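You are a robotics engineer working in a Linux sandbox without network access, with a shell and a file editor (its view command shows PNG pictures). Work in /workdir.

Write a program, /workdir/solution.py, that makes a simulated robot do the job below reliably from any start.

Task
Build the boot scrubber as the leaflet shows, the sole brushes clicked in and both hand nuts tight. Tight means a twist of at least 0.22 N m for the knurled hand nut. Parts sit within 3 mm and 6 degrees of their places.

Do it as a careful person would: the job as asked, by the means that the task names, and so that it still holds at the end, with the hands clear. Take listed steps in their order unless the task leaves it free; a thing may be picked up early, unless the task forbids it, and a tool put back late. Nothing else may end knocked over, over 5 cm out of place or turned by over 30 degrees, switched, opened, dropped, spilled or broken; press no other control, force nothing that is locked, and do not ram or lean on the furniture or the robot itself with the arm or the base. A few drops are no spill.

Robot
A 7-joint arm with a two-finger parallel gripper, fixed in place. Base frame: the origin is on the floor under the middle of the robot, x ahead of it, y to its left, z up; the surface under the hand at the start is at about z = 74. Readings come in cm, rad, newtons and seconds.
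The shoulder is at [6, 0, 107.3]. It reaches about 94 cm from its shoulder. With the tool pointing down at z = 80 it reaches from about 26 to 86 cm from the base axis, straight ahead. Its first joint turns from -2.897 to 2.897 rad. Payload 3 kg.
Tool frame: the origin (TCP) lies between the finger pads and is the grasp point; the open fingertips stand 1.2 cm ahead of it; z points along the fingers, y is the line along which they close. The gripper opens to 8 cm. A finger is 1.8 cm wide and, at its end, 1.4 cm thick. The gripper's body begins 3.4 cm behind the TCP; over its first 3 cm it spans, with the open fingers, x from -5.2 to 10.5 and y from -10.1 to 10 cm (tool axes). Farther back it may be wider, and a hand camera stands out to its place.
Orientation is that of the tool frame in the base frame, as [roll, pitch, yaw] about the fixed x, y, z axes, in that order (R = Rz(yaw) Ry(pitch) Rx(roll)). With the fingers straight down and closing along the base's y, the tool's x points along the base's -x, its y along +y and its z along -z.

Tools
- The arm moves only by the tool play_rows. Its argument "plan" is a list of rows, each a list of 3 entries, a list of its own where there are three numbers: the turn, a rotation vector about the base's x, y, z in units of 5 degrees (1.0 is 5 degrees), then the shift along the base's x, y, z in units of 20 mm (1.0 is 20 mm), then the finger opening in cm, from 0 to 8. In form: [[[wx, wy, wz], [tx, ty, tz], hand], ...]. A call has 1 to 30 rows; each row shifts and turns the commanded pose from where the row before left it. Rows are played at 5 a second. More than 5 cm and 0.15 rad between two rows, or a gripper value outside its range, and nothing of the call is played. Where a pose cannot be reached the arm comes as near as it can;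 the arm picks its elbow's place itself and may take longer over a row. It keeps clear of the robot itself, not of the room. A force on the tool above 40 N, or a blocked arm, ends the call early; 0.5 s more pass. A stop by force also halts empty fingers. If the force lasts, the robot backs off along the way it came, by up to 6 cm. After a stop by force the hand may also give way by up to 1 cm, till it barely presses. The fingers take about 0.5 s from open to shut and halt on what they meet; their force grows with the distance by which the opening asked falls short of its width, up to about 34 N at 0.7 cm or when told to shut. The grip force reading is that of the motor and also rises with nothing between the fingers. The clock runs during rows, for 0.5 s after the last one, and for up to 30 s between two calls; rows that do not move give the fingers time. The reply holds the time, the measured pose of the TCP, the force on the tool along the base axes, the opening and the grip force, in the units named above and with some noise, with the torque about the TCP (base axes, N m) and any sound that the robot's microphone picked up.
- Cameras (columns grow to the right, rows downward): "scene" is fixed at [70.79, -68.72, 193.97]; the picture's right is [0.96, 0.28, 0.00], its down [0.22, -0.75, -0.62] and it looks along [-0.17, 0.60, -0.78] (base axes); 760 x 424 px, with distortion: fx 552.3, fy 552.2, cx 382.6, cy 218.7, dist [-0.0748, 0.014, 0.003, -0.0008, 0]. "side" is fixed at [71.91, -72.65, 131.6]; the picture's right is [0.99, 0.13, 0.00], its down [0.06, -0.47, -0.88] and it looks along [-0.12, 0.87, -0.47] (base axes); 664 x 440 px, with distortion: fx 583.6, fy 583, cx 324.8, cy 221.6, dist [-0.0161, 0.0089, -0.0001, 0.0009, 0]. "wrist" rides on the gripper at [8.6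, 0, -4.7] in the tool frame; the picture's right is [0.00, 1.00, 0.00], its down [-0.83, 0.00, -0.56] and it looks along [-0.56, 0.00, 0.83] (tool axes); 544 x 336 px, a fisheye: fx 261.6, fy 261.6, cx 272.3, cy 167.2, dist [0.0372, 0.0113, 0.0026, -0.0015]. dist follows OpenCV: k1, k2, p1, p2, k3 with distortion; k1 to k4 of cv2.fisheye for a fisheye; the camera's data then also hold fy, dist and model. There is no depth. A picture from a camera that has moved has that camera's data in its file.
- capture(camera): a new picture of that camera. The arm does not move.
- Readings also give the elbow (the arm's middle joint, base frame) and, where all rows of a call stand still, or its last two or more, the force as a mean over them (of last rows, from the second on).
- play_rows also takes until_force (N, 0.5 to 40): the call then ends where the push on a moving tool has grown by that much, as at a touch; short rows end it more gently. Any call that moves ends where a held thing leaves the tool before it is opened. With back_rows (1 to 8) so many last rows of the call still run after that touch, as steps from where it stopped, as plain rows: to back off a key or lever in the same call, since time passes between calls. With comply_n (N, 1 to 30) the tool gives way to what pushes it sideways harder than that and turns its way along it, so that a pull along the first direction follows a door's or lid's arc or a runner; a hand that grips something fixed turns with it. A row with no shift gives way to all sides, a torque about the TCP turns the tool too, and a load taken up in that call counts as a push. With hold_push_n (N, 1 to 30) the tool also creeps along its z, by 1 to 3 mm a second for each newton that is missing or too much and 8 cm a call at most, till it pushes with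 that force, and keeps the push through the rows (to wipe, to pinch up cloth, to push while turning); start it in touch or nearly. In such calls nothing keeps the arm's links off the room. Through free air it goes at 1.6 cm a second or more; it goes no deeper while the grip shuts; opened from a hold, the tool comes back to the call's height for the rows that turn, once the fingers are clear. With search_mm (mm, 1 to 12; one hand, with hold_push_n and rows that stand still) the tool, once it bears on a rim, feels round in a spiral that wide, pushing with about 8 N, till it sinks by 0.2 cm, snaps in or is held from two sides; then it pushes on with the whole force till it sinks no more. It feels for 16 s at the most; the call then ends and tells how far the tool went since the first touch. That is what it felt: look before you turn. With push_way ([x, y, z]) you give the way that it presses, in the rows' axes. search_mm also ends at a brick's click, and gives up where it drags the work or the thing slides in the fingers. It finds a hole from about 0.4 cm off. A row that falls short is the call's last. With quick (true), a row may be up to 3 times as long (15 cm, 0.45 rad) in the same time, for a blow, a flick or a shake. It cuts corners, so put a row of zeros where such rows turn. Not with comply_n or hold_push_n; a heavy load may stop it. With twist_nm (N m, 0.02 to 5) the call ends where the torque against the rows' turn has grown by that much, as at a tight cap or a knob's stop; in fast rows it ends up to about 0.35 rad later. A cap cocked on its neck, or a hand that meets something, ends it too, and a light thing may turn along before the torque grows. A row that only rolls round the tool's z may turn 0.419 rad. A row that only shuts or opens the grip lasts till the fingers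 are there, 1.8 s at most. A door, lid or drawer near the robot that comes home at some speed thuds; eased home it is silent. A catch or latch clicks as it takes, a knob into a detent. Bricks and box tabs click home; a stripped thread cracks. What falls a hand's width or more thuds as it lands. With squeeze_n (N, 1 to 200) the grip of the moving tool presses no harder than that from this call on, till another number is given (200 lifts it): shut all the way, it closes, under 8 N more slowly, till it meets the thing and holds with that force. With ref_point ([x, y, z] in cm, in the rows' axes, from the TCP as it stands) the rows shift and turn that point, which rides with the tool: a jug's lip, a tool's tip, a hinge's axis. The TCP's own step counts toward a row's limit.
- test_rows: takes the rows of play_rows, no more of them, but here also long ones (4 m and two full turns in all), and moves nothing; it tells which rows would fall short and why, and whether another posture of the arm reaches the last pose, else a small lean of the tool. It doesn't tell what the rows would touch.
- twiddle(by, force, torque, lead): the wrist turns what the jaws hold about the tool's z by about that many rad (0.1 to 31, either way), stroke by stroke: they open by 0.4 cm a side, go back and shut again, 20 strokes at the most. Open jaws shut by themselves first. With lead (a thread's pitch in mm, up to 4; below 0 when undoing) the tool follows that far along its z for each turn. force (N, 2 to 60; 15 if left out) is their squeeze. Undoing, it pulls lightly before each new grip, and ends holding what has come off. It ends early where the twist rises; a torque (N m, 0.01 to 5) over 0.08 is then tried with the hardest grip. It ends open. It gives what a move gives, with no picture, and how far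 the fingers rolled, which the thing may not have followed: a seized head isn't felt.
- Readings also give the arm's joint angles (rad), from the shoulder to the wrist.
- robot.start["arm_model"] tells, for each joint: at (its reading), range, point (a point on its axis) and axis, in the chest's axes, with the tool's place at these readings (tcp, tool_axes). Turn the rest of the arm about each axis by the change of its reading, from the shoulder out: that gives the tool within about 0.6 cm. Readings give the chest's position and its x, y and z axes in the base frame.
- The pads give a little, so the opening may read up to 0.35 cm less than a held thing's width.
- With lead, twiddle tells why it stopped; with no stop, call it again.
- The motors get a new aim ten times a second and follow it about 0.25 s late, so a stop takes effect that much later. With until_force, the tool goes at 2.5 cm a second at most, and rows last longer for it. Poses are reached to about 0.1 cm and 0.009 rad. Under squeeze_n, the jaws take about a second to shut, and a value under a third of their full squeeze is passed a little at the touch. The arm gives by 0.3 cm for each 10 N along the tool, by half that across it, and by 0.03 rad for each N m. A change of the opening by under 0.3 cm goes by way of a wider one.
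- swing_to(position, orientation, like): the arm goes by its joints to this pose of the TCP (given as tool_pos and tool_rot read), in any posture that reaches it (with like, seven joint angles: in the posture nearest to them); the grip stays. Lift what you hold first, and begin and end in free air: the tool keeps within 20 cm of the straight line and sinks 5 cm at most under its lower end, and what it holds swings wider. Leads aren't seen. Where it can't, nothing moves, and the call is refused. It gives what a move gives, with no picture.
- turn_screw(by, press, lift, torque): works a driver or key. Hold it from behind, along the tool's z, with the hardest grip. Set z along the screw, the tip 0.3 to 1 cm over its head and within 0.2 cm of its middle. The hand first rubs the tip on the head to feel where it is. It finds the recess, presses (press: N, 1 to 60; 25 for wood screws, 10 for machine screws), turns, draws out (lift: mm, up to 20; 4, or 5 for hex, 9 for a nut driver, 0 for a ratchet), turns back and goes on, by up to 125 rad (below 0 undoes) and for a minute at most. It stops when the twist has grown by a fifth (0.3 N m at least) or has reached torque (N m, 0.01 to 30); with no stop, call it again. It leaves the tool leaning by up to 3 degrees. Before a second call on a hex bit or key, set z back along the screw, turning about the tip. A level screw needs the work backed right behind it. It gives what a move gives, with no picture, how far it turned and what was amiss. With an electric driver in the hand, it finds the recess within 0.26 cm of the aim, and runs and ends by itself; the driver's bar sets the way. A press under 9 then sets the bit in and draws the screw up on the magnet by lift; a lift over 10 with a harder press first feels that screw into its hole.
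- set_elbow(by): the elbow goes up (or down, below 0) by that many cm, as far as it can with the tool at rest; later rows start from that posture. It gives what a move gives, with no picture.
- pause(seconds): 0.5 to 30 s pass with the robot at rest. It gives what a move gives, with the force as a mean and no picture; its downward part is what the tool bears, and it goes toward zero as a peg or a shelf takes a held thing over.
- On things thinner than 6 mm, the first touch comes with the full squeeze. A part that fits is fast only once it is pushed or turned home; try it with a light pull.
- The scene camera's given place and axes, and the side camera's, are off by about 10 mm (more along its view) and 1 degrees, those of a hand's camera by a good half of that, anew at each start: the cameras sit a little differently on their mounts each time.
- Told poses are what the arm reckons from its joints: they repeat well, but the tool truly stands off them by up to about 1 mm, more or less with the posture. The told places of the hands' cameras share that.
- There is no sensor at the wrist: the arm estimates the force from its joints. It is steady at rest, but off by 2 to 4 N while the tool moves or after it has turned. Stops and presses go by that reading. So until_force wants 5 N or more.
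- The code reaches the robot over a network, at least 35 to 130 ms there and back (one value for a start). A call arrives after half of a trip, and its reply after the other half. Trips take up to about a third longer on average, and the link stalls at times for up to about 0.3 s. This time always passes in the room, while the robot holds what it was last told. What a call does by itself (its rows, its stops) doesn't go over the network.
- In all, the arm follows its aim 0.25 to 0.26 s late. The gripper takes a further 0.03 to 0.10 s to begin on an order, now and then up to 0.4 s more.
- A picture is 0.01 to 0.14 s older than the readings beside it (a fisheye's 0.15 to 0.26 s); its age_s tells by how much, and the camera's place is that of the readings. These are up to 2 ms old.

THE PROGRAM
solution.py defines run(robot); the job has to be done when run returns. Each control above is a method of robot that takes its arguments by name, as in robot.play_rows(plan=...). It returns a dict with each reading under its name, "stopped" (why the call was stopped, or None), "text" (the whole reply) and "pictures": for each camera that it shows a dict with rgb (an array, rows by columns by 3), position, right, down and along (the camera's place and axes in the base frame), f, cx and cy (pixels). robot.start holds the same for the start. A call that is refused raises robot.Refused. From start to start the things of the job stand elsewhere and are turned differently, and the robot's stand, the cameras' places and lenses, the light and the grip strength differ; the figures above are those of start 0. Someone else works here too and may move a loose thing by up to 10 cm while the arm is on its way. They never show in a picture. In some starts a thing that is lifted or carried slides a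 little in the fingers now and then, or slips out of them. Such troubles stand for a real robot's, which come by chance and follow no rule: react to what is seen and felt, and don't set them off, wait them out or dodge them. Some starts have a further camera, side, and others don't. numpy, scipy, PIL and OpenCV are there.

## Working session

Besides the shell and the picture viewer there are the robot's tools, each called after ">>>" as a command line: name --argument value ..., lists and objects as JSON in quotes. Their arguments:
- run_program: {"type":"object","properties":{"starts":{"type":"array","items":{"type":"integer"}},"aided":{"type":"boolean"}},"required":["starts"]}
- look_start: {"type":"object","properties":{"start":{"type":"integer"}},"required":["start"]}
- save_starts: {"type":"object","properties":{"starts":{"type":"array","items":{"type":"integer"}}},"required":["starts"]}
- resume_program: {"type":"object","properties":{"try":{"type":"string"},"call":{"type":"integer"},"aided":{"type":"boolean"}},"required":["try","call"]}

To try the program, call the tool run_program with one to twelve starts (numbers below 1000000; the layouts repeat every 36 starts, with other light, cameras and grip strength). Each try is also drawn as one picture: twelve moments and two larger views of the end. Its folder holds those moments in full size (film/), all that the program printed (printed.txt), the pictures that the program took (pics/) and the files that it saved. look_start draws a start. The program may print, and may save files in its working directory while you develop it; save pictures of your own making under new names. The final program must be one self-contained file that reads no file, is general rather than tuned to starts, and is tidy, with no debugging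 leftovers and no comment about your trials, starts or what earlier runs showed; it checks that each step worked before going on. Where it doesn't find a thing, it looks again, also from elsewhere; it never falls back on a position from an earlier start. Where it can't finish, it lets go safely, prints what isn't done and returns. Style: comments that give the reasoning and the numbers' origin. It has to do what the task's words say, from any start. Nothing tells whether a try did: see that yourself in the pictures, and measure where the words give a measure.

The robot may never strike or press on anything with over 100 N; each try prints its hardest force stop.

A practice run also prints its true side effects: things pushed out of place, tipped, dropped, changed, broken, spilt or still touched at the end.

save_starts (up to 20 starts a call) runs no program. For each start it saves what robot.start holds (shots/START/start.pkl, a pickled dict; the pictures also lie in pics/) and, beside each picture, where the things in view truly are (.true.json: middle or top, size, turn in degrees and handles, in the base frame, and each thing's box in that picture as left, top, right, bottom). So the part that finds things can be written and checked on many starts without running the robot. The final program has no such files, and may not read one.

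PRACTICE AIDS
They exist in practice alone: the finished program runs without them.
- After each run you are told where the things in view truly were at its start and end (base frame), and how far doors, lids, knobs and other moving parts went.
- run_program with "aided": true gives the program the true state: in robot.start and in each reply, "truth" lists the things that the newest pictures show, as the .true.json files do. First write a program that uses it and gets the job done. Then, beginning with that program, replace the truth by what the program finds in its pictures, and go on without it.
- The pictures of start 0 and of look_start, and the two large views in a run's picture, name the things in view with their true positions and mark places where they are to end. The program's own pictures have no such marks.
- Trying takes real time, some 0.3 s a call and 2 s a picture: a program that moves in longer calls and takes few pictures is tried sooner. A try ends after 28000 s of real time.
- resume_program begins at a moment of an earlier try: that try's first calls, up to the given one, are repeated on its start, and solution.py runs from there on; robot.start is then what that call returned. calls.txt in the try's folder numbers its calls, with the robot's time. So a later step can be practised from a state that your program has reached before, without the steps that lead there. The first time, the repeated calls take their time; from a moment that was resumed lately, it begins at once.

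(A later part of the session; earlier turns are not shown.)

>>> run_program --starts '[1,3,9,12,15,45,47,61]' --aided true

```text
start 1: the program ran to its end; ended at 1446 s after 841 calls; force stops 0; side effects: none; picture: runs/016_start1/film.png
truly, at the start (base frame, cm): spacer sleeve middle [32.8, 39.5, 75.6], turned -159.0 degrees; bristle ring middle [13.6, 60.4, 75.2], turned 129.0 degrees; bristle ring middle [42.2, 51.6, 75.7], turned -128.0 degrees; bristle ring middle [41.4, 67.6, 75.2], turned -153.0 degrees; spacer sleeve middle [52.8, 14.3, 75.6], turned 89.0 degrees; bristle ring middle [21.5, 40.9, 75.8], turned -112.0 degrees; bristle ring middle [7.8, 44.8, 75.8], turned -21.0 degrees; bristle ring middle [14.7, 34.4, 75.7], turned -29.0 degrees; mud bar middle [53.7, 0.0, 76.8], turned -45.0 degrees; sole brush middle [70.7, 26.7, 75.9], turned -47.0 degrees; sole brush middle [67.2, 16.8, 76.5], turned 143.0 degrees; sole brush middle [65.8, 5.0, 76.5], turned -45.0 degrees; sole brush middle [61.4, 0.6, 76.5], turned -45.0 degrees; knurled hand nut middle [78.7, 12.5, 75.6], turned 131.0 degrees; knurled hand nut middle [45.4, 1.6, 75.0], turned -14.0 degrees; boot scrubber plate middle [43.5, 27.9, 80.3], turned -45.0 degrees
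truly, at the end (base frame, cm): spacer sleeve middle [39.0, 35.9, 76.4], turned -133.0 degrees; bristle ring middle [39.1, 36.0, 78.6], turned 118.0 degrees; bristle ring middle [39.0, 35.9, 81.0], turned -111.0 degrees; bristle ring middle [39.0, 35.9, 83.3], turned -144.0 degrees; spacer sleeve middle [51.5, 23.5, 76.4], turned -143.0 degrees; bristle ring middle [51.5, 23.5, 78.6], turned -130.0 degrees; bristle ring middle [51.5, 23.5, 81.0], turned -108.0 degrees; bristle ring middle [51.5, 23.5, 83.3], turned -109.0 degrees; mud bar middle [67.4, 11.1, 81.1], turned -89.0 degrees; sole brush middle [39.3, 23.7, 77.3], turned -45.0 degrees; sole brush middle [51.3, 35.8, 77.3], turned 135.0 degrees; sole brush middle [47.3, 31.8, 77.3], turned -45.0 degrees; sole brush middle [43.3, 27.7, 77.3], turned -45.0 degrees; knurled hand nut middle [39.0, 35.9, 85.6], turned -89.0 degrees; knurled hand nut middle [51.5, 23.5, 85.6], turned 9.0 degrees; boot scrubber plate middle [43.5, 27.9, 80.3], turned -45.0 degrees
Trouble with a sole brush: it slipped out of the fingers.
Trouble with a sole brush: it could not be gripped as its place needs.
Trouble with a sole brush: it could not be gripped as its place needs.
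Trouble with a spacer sleeve: TUMBLED.
Trouble with a spacer sleeve: it is not to be seen in its place.
Trouble with a spacer sleeve: it could not be gripped as its place needs.
Trouble with a spacer sleeve: it is not where it was seen.
Trouble with a blue ring: TUMBLED.
Trouble with a blue ring: it could not be gripped as its place needs.
Trouble with a hand nut: TUMBLED.
Trouble with a hand nut: it is not where it was seen.
Trouble with a hand nut: it is not on its post.
Trouble with a mud bar: TUMBLED.
Trouble with a mud bar: it could not be gripped as its place needs.
Trouble with a mud bar: it could not be gripped as its place needs.
Trouble with a mud bar: it is not where it was seen.
Stopped: a mud bar is nowhere to be seen. Not fitted: mud bar.
real 1887 cpu 244

start 3: the program ran to its end; ended at 1281 s after 793 calls; force stops 0; side effects: none; picture: runs/016_start3/film.png
truly, at the start (base frame, cm): spacer sleeve middle [68.2, -46.8, 75.0], turned -43.0 degrees; bristle ring middle [46.1, -3.4, 75.8], turned 39.0 degrees; bristle ring middle [61.8, -3.3, 75.6], turned -139.0 degrees; bristle ring middle [30.7, 24.1, 75.2], turned -77.0 degrees; spacer sleeve middle [35.2, -36.5, 75.6], turned 111.0 degrees; bristle ring middle [47.9, 26.4, 75.2], turned 129.0 degrees; bristle ring middle [52.4, 15.3, 75.8], turned -166.0 degrees; bristle ring middle [36.7, 7.2, 75.8], turned -96.0 degrees; mud bar middle [33.0, -48.0, 76.8], turned -90.0 degrees; sole brush middle [59.8, -37.1, 76.5], turned 173.0 degrees; sole brush middle [51.3, -53.0, 76.5], turned -90.0 degrees; sole brush middle [45.1, -53.0, 76.5], turned -90.0 degrees; sole brush middle [38.9, -53.0, 76.5], turned -90.0 degrees; knurled hand nut middle [59.5, -61.7, 75.0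], turned -174.0 degrees; knurled hand nut middle [46.7, -36.9, 75.6], turned -9.0 degrees; boot scrubber plate middle [45.5, -21.0, 80.3], turned -90.0 degrees
truly, at the end (base frame, cm): spacer sleeve middle [48.0, -12.2, 76.4], turned -39.0 degrees; bristle ring middle [47.9, -29.9, 78.6], turned 16.0 degrees; bristle ring middle [48.1, -12.3, 81.0], turned -163.0 degrees; bristle ring middle [48.0, -12.3, 83.3], turned -158.0 degrees; spacer sleeve middle [47.9, -29.8, 76.4], turned 134.0 degrees; bristle ring middle [48.0, -12.2, 78.6], turned 73.0 degrees; bristle ring middle [47.8, -29.8, 81.0], turned -159.0 degrees; bristle ring middle [47.9, -29.8, 83.3], turned -149.0 degrees; mud bar middle [33.9, -21.0, 77.6], turned 89.0 degrees; sole brush middle [56.5, -21.1, 77.3], turned 89.0 degrees; sole brush middle [45.1, -21.0, 77.3], turned -90.0 degrees; sole brush middle [39.5, -21.0, 77.3], turned -91.0 degrees; sole brush middle [50.8, -21.1, 77.3], turned -90.0 degrees; knurled hand nut middle [48.0, -12.2, 85.6], turned 159.0 degrees; knurled hand nut middle [47.9, -29.8, 85.6], turned -72.0 degrees; boot scrubber plate middle [45.4, -21.0, 80.3], turned -91.0 degrees
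Trouble with a sole brush: TUMBLED.
Trouble with a sole brush: it is not where it was seen.
Trouble with a spacer sleeve: TUMBLED.
Trouble with a spacer sleeve: it could not be gripped as its place needs.
Trouble with a blue ring: TUMBLED.
Trouble with a blue ring: it could not be gripped as its place needs.
no tumble hand nut
Trouble with a mud bar: TUMBLED.
Trouble with a mud bar: it could not be gripped as its place needs.
Trouble with a mud bar: it could not be gripped as its place needs.
Trouble with a mud bar: it is not to be seen in its place.
The boot scrubber is built.
real 2030 cpu 175

start 9: the program ran to its end; ended at 1120 s after 644 calls; force stops 0; side effects: none; picture: runs/016_start9/film.png
truly, at the start (base frame, cm): spacer sleeve middle [58.4, -6.1, 75.0], turned 83.0 degrees; bristle ring middle [32.1, 55.2, 75.8], turned 20.0 degrees; bristle ring middle [25.3, 49.1, 75.8], turned -59.0 degrees; bristle ring middle [19.4, 35.4, 75.6], turned 78.0 degrees; spacer sleeve middle [70.5, 0.1, 75.6], turned 106.0 degrees; bristle ring middle [33.2, 38.7, 75.8], turned 95.0 degrees; bristle ring middle [43.4, 56.7, 75.8], turned -147.0 degrees; bristle ring middle [27.8, 27.7, 75.6], turned -66.0 degrees; mud bar middle [64.3, -3.5, 76.8], turned -45.0 degrees; sole brush middle [86.5, 15.3, 76.3], turned 160.0 degrees; sole brush middle [95.1, 6.0, 75.9], turned -136.0 degrees; sole brush middle [73.3, 20.1, 76.5], turned -144.0 degrees; sole brush middle [78.8, 5.0, 76.5], turned -56.0 degrees; knurled hand nut middle [62.7, 4.7, 75.6], turned 40.0 degrees; knurled hand nut middle [79.9, -8.4, 75.0], turned 130.0 degrees; polishing cloth middle [26.6, 73.2, 75.8], its own corners [[19.3, 71.4, 74.3], [28.3, 69.3, 74.3],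 [39.6, 71.0, 74.3], [20.1, 75.2, 76.8]], 36% lying open
truly, at the end (base frame, cm): spacer sleeve middle [62.0, 19.7, 76.4], turned -29.0 degrees; bristle ring middle [62.0, 19.8, 78.6], turned -34.0 degrees; bristle ring middle [49.6, 32.3, 81.0], turned -162.0 degrees; bristle ring middle [61.9, 19.7, 83.3], turned -15.0 degrees; spacer sleeve middle [49.6, 32.3, 76.4], turned 126.0 degrees; bristle ring middle [49.6, 32.3, 78.6], turned 73.0 degrees; bristle ring middle [61.9, 19.8, 81.0], turned 175.0 degrees; bristle ring middle [49.6, 32.3, 83.3], turned -132.0 degrees; mud bar middle [45.8, 16.2, 77.6], turned 135.0 degrees; sole brush middle [53.8, 24.1, 77.3], turned 135.0 degrees; sole brush middle [49.7, 20.1, 77.3], turned 135.0 degrees; sole brush middle [61.9, 32.1, 77.3], turned -45.0 degrees; sole brush middle [57.9, 28.1, 77.3], turned -45.0 degrees; knurled hand nut middle [62.0, 19.8, 85.6], turned 22.0 degrees; knurled hand nut middle [49.6, 32.3, 85.6], turned -143.0 degrees; boot scrubber plate middle [54.0, 24.3, 80.3], turned -45.0 degrees
Trouble with a sole brush: TUMBLED.
Trouble with a sole brush: it could not be gripped as its place needs.
Trouble with a spacer sleeve: TUMBLED.
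Trouble with a spacer sleeve: it could not be gripped as its place needs.
Trouble with a blue ring: TUMBLED.
Trouble with a hand nut: TUMBLED.
Trouble with a mud bar: TUMBLED.
Trouble with a mud bar: it could not be gripped as its place needs.
The boot scrubber is built.
real 1863 cpu 130

start 12: the program ran to its end; ended at 367 s after 213 calls; force stops 0; side effects: none; picture: runs/016_start12/film.png
truly, at the start (base frame, cm): spacer sleeve middle [65.4, -4.1, 75.0], turned -86.0 degrees; bristle ring middle [45.1, 26.7, 75.8], turned 31.0 degrees; bristle ring middle [56.1, 12.4, 75.8], turned 54.0 degrees; bristle ring middle [29.4, 26.5, 75.6], turned 105.0 degrees; spacer sleeve middle [79.2, -37.4, 75.0], turned -26.0 degrees; bristle ring middle [41.9, 12.2, 75.8], turned -168.0 degrees; bristle ring middle [56.6, 22.0, 75.8], turned -40.0 degrees; bristle ring middle [28.5, 6.9, 75.6], turned 36.0 degrees; mud bar middle [33.0, -38.0, 76.8], turned -90.0 degrees; sole brush middle [58.4, -49.2, 76.5], turned 104.0 degrees; sole brush middle [47.5, -47.5, 76.5], turned -12.0 degrees; sole brush middle [30.1, -47.5, 76.5], turned -176.0 degrees; sole brush middle [38.9, -43.0, 76.5], turned -90.0 degrees; knurled hand nut middle [57.5, -36.1, 75.6], turned -101.0 degrees; knurled hand nut middle [30.9, -26.8, 75.6], turned 107.0 degrees; boot scrubber plate middle [45.5, -11.0, 80.3], turned -90.0 degrees
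truly, at the end (base frame, cm): spacer sleeve middle [65.4, -4.1, 75.0], turned -86.0 degrees; bristle ring middle [45.1, 26.7, 75.8], turned 31.0 degrees; bristle ring middle [56.1, 12.4, 75.8], turned 54.0 degrees; bristle ring middle [29.4, 26.5, 75.6], turned 105.0 degrees; spacer sleeve middle [79.2, -37.4, 75.0], turned -26.0 degrees; bristle ring middle [41.9, 12.2, 75.8], turned -168.0 degrees; bristle ring middle [56.6, 22.0, 75.8], turned -40.0 degrees; bristle ring middle [28.5, 6.9, 75.6], turned 36.0 degrees; mud bar middle [33.0, -38.0, 76.8], turned -90.0 degrees; sole brush middle [56.6, -11.0, 77.3], turned 90.0 degrees; sole brush middle [46.4, -43.5, 79.4], turned 138.0 degrees; sole brush middle [50.9, -11.0, 77.3], turned -90.0 degrees; sole brush middle [45.2, -11.0, 77.3], turned -90.0 degrees; knurled hand nut middle [57.5, -36.1, 75.6], turned -101.0 degrees; knurled hand nut middle [30.9, -26.8, 75.6], turned 107.0 degrees; leaflet middle [80.2, -8.7, 87.3], turned -91.0 degrees
Trouble with a sole brush: TUMBLED.
Trouble with a sole brush: it has turned in the fingers.
Trouble with a sole brush: it could not be gripped as its place needs.
Stopped: a sole brush is nowhere to be seen. Not fitted: sole brush, spacer sleeve, spacer sleeve, red ring, red ring, blue ring, blue ring, yellow ring, yellow ring, hand nut, hand nut, mud bar.
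real 662 cpu 88

start 15: the program ran to its end; ended at 1344 s after 892 calls; force stops 0; side effects: none; picture: runs/016_start15/film.png
truly, at the start (base frame, cm): spacer sleeve middle [42.4, -31.7, 75.0], turned -145.0 degrees; bristle ring middle [51.6, 43.9, 75.8], turned -120.0 degrees; bristle ring middle [64.5, 30.5, 75.8], turned 79.0 degrees; bristle ring middle [36.7, 41.9, 75.8], turned 149.0 degrees; spacer sleeve middle [68.1, 12.0, 75.0], turned 162.0 degrees; bristle ring middle [52.1, 33.4, 75.8], turned 8.0 degrees; bristle ring middle [43.6, 55.1, 75.2], turned -87.0 degrees; bristle ring middle [32.7, 27.2, 75.5], turned -46.0 degrees; mud bar middle [38.0, -18.0, 76.8], turned -90.0 degrees; sole brush middle [79.3, -22.2, 75.9], turned -49.0 degrees; sole brush middle [62.0, -29.5, 76.5], turned -87.0 degrees; sole brush middle [51.2, -32.6, 75.9], turned 173.0 degrees; sole brush middle [63.0, -12.5, 76.5], turned 77.0 degrees; knurled hand nut middle [52.3, -16.8, 75.6], turned -114.0 degrees; knurled hand nut middle [30.6, 13.3, 75.0], turned 36.0 degrees; boot scrubber plate middle [50.5, 9.0, 80.3], turned -90.0 degrees
truly, at the end (base frame, cm): spacer sleeve middle [53.1, 17.8, 76.4], turned 120.0 degrees; bristle ring middle [52.8, 0.1, 78.6], turned 179.0 degrees; bristle ring middle [52.8, 0.1, 81.0], turned 60.0 degrees; bristle ring middle [53.0, 17.7, 83.3], turned 107.0 degrees; spacer sleeve middle [52.8, 0.1, 76.4], turned 142.0 degrees; bristle ring middle [53.0, 17.7, 78.6], turned -23.0 degrees; bristle ring middle [53.0, 17.7, 81.0], turned 144.0 degrees; bristle ring middle [52.8, 0.1, 83.3], turned -123.0 degrees; mud bar middle [38.9, 8.9, 78.6], turned -91.0 degrees; sole brush middle [44.4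, 9.0, 77.3], turned -91.0 degrees; sole brush middle [50.1, 9.0, 77.3], turned -91.0 degrees; sole brush middle [55.8, 8.9, 77.3], turned -91.0 degrees; sole brush middle [61.5, 8.8, 77.3], turned 89.0 degrees; knurled hand nut middle [53.0, 17.7, 85.6], turned 141.0 degrees; knurled hand nut middle [52.8, 0.1, 85.6], turned -46.0 degrees; boot scrubber plate middle [50.4, 8.9, 80.3], turned -91.0 degrees
Trouble with a sole brush: TUMBLED.
Trouble with a spacer sleeve: TUMBLED.
Trouble with a blue ring: TUMBLED.
Trouble with a hand nut: TUMBLED.
Trouble with a mud bar: TUMBLED.
Trouble with a mud bar: it could not be gripped as its place needs.
Trouble with a mud bar: it could not be gripped as its place needs.
Trouble with a mud bar: it is not to be seen in its place.
Trouble with a mud bar: it is not where it was seen.
Trouble with a mud bar: it is not to be seen in its place.
Trouble with a mud bar: it is not where it was seen.
Trouble with a mud bar: it is not to be seen in its place.
Trouble with a mud bar: it is not where it was seen.
Trouble with a mud bar: it is not to be seen in its place.
Trouble with a mud bar: it is not where it was seen.
Trouble with a mud bar: it is not to be seen in its place.
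Stopped: a mud bar could not be fitted. Not fitted: mud bar.
real 1944 cpu 103

start 45: the program ran to its end; ended at 1175 s after 757 calls; force stops 0; side effects: none; picture: runs/016_start45/film.png
truly, at the start (base frame, cm): spacer sleeve middle [58.4, -6.1, 75.0], turned 83.0 degrees; bristle ring middle [32.1, 55.2, 75.8], turned 20.0 degrees; bristle ring middle [25.3, 49.1, 75.8], turned -59.0 degrees; bristle ring middle [19.4, 35.4, 75.6], turned 78.0 degrees; spacer sleeve middle [70.5, 0.1, 75.6], turned 106.0 degrees; bristle ring middle [33.2, 38.7, 75.8], turned 95.0 degrees; bristle ring middle [43.4, 56.7, 75.8], turned -147.0 degrees; bristle ring middle [27.8, 27.7, 75.6], turned -66.0 degrees; mud bar middle [64.3, -3.5, 76.8], turned -45.0 degrees; sole brush middle [86.5, 15.3, 76.3], turned 160.0 degrees; sole brush middle [95.1, 6.0, 75.9], turned -136.0 degrees; sole brush middle [73.3, 20.1, 76.5], turned -144.0 degrees; sole brush middle [78.8, 5.0, 76.5], turned -56.0 degrees; knurled hand nut middle [62.7, 4.7, 75.6], turned 40.0 degrees; knurled hand nut middle [79.9, -8.4, 75.0], turned 130.0 degrees
truly, at the end (base frame, cm): spacer sleeve middle [49.7, 32.4, 76.4], turned 31.0 degrees; bristle ring middle [62.0, 19.8, 78.6], turned -36.0 degrees; bristle ring middle [49.7, 32.4, 81.0], turned -91.0 degrees; bristle ring middle [49.7, 32.4, 83.3], turned 24.0 degrees; spacer sleeve middle [62.0, 19.8, 76.4], turned 121.0 degrees; bristle ring middle [49.7, 32.4, 78.6], turned 59.0 degrees; bristle ring middle [62.0, 19.8, 81.0], turned -173.0 degrees; bristle ring middle [62.0, 19.8, 83.3], turned -147.0 degrees; mud bar middle [45.9, 16.3, 77.6], turned -46.0 degrees; sole brush middle [53.9, 24.1, 77.3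], turned 134.0 degrees; sole brush middle [49.8, 20.1, 77.3], turned 134.0 degrees; sole brush middle [62.0, 32.1, 77.3], turned 134.0 degrees; sole brush middle [57.9, 28.1, 77.3], turned -46.0 degrees; knurled hand nut middle [62.0, 19.8, 85.6], turned 38.0 degrees; knurled hand nut middle [49.7, 32.4, 85.6], turned -161.0 degrees; boot scrubber plate middle [54.1, 24.3, 80.3], turned -46.0 degrees
Trouble with a sole brush: TUMBLED.
Trouble with a sole brush: it is not where it was seen.
Trouble with a sole brush: the hand would have no room at its place.
Trouble with a spacer sleeve: TUMBLED.
Trouble with a blue ring: TUMBLED.
Trouble with a hand nut: TUMBLED.
Trouble with a mud bar: TUMBLED.
Trouble with a mud bar: it could not be gripped as its place needs.
Trouble with a mud bar: it could not be gripped as its place needs.
The boot scrubber is built.
real 1991 cpu 108

start 47: the program ran to its end; ended at 500 s after 1023 calls; force stops 0; side effects: none; picture: runs/016_start47/film.png
truly, at the start (base frame, cm): spacer sleeve middle [38.1, -42.0, 75.6], turned 178.0 degrees; bristle ring middle [27.8, 10.8, 75.5], turned 16.0 degrees; bristle ring middle [55.2, 8.8, 75.8], turned -102.0 degrees; bristle ring middle [44.6, 10.1, 75.8], turned -159.0 degrees; spacer sleeve middle [58.3, -41.7, 75.6], turned 179.0 degrees; bristle ring middle [31.6, 32.1, 75.2], turned 2.0 degrees; bristle ring middle [57.2, 22.2, 75.8], turned 57.0 degrees; bristle ring middle [27.9, 19.8, 75.5], turned 94.0 degrees; mud bar middle [33.0, -38.0, 76.8], turned -90.0 degrees; sole brush middle [60.8, -52.4, 75.9], turned 0.0 degrees; sole brush middle [47.3, -37.5, 76.5], turned 169.0 degrees; sole brush middle [67.6, -33.8, 75.9], turned 72.0 degrees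; sole brush middle [48.0, -46.3, 76.5], turned 170.0 degrees; knurled hand nut middle [63.1, -8.6, 75.0], turned 17.0 degrees; knurled hand nut middle [49.7, -28.3, 75.6], turned -58.0 degrees
truly, at the end (base frame, cm): spacer sleeve middle [38.1, -42.0, 75.6], turned 178.0 degrees; bristle ring middle [27.8, 10.8, 75.5], turned 16.0 degrees; bristle ring middle [55.2, 8.8, 75.8], turned -102.0 degrees; bristle ring middle [44.6, 10.1, 75.8], turned -159.0 degrees; spacer sleeve middle [58.3, -41.7, 75.6], turned 179.0 degrees; bristle ring middle [31.6, 32.1, 75.2], turned 2.0 degrees; bristle ring middle [57.2, 22.2, 75.8], turned 57.0 degrees; bristle ring middle [27.9, 19.8, 75.5], turned 94.0 degrees; mud bar middle [33.0, -38.0, 76.8], turned -90.0 degrees; sole brush middle [39.5, -10.8, 77.6], turned 90.0 degrees; sole brush middle [56.6, -11.0, 77.3], turned -90.0 degrees; sole brush middle [50.9, -11.0, 77.3], turned 90.0 degrees; sole brush middle [45.2, -11.0, 77.3], turned -90.0 degrees; knurled hand nut middle [63.1, -8.6, 75.0], turned 17.0 degrees; knurled hand nut middle [49.7, -28.3, 75.6], turned -58.0 degrees; boot scrubber plate middle [45.5, -11.0, 80.3], turned -90.0 degrees
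no tumble sole brush
Trouble with a sole brush: the fingers did not get down beside it (None).
Trouble with a sole brush: the fingers did not get down beside it (None).
Trouble with a sole brush: the arm stopped on its way (None).
Trouble with a sole brush: the fingers did not get down beside it (None).
Trouble with a sole brush: the arm stopped on its way (None).
Trouble with a sole brush: there is no way for the hand to get there.
Trouble with a sole brush: there is no way for the hand to get there.
Trouble with a sole brush: there is no way for the hand to get there.
Trouble with a sole brush: there is no way for the hand to get there.
Trouble with a sole brush: there is no way for the hand to get there.
Trouble with a sole brush: there is no way for the hand to get there.
Trouble with a sole brush: there is no way for the hand to get there.
Trouble with a sole brush: there is no way for the hand to get there.
A view is left out: the arm stopped on its way (None).
Trouble with a sole brush: there is no way for the hand to get there.
Trouble with a sole brush: it did not click in.
Trouble with a sole brush: the fingers cannot get at it.
Stopped: a sole brush could not be fitted. Not fitted: sole brush, spacer sleeve, spacer sleeve, red ring, red ring, blue ring, blue ring, yellow ring, yellow ring, hand nut, hand nut, mud bar.
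real 905 cpu 82

start 61: the program ran to its end; ended at 363 s after 215 calls; force stops 0; side effects: none; picture: runs/016_start61/film.png
truly, at the start (base frame, cm): spacer sleeve middle [80.8, 8.9, 75.6], turned 125.0 degrees; bristle ring middle [52.1, 59.3, 75.2], turned -130.0 degrees; bristle ring middle [21.4, 35.5, 75.8], turned -134.0 degrees; bristle ring middle [22.2, 57.2, 75.2], turned 58.0 degrees; spacer sleeve middle [93.6, 6.9, 75.0], turned 148.0 degrees; bristle ring middle [37.0, 44.9, 75.8], turned 148.0 degrees; bristle ring middle [39.4, 61.2, 75.7], turned 50.0 degrees; bristle ring middle [16.1, 49.5, 75.2], turned -44.0 degrees; mud bar middle [64.3, -3.5, 76.8], turned -45.0 degrees; sole brush middle [88.7, 13.6, 76.3], turned -25.0 degrees; sole brush middle [54.4, 2.3, 76.5], turned -128.0 degrees; sole brush middle [84.8, 2.9, 76.5], turned -134.0 degrees; sole brush middle [73.0, 2.0, 76.5], turned 96.0 degrees; knurled hand nut middle [69.7, 36.9, 75.0], turned -39.0 degrees; knurled hand nut middle [65.8, 7.8, 75.6], turned -144.0 degrees; boot scrubber plate middle [54.1, 24.4, 80.3], turned -45.0 degrees
truly, at the end (base frame, cm): spacer sleeve middle [80.8, 8.9, 75.6], turned 125.0 degrees; bristle ring middle [52.1, 59.3, 75.2], turned -130.0 degrees; bristle ring middle [21.4, 35.5, 75.8], turned -135.0 degrees; bristle ring middle [22.2, 57.2, 75.2], turned 58.0 degrees; spacer sleeve middle [93.6, 6.9, 75.0], turned 148.0 degrees; bristle ring middle [37.0, 44.9, 75.8], turned 148.0 degrees; bristle ring middle [39.4, 61.2, 75.7], turned 50.0 degrees; bristle ring middle [16.1, 49.5, 75.2], turned -44.0 degrees; mud bar middle [64.4, -3.6, 76.8], turned -45.0 degrees; sole brush middle [53.9, 24.2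, 77.3], turned -45.0 degrees; sole brush middle [35.0, 31.3, 79.4], turned 178.0 degrees; sole brush middle [57.9, 28.2, 77.3], turned -45.0 degrees; sole brush middle [61.9, 32.2, 77.3], turned 135.0 degrees; knurled hand nut middle [69.7, 36.9, 75.0], turned -39.0 degrees; knurled hand nut middle [65.8, 7.8, 75.6], turned -144.0 degrees; leaflet middle [81.4, 48.3, 87.3], turned -52.0 degrees
Trouble with a sole brush: it slipped out of the fingers.
Trouble with a sole brush: it slipped out of the fingers.
Trouble with a sole brush: the hand would have no room at its place.
Trouble with a sole brush: it could not be gripped as its place needs.
A view is left out: there is no way for the hand to get there.
Stopped: a sole brush is nowhere to be seen. Not fitted: sole brush, spacer sleeve, spacer sleeve, red ring, red ring, blue ring, blue ring, yellow ring, yellow ring, hand nut, hand nut, mud bar.
real 659 cpu 76
```

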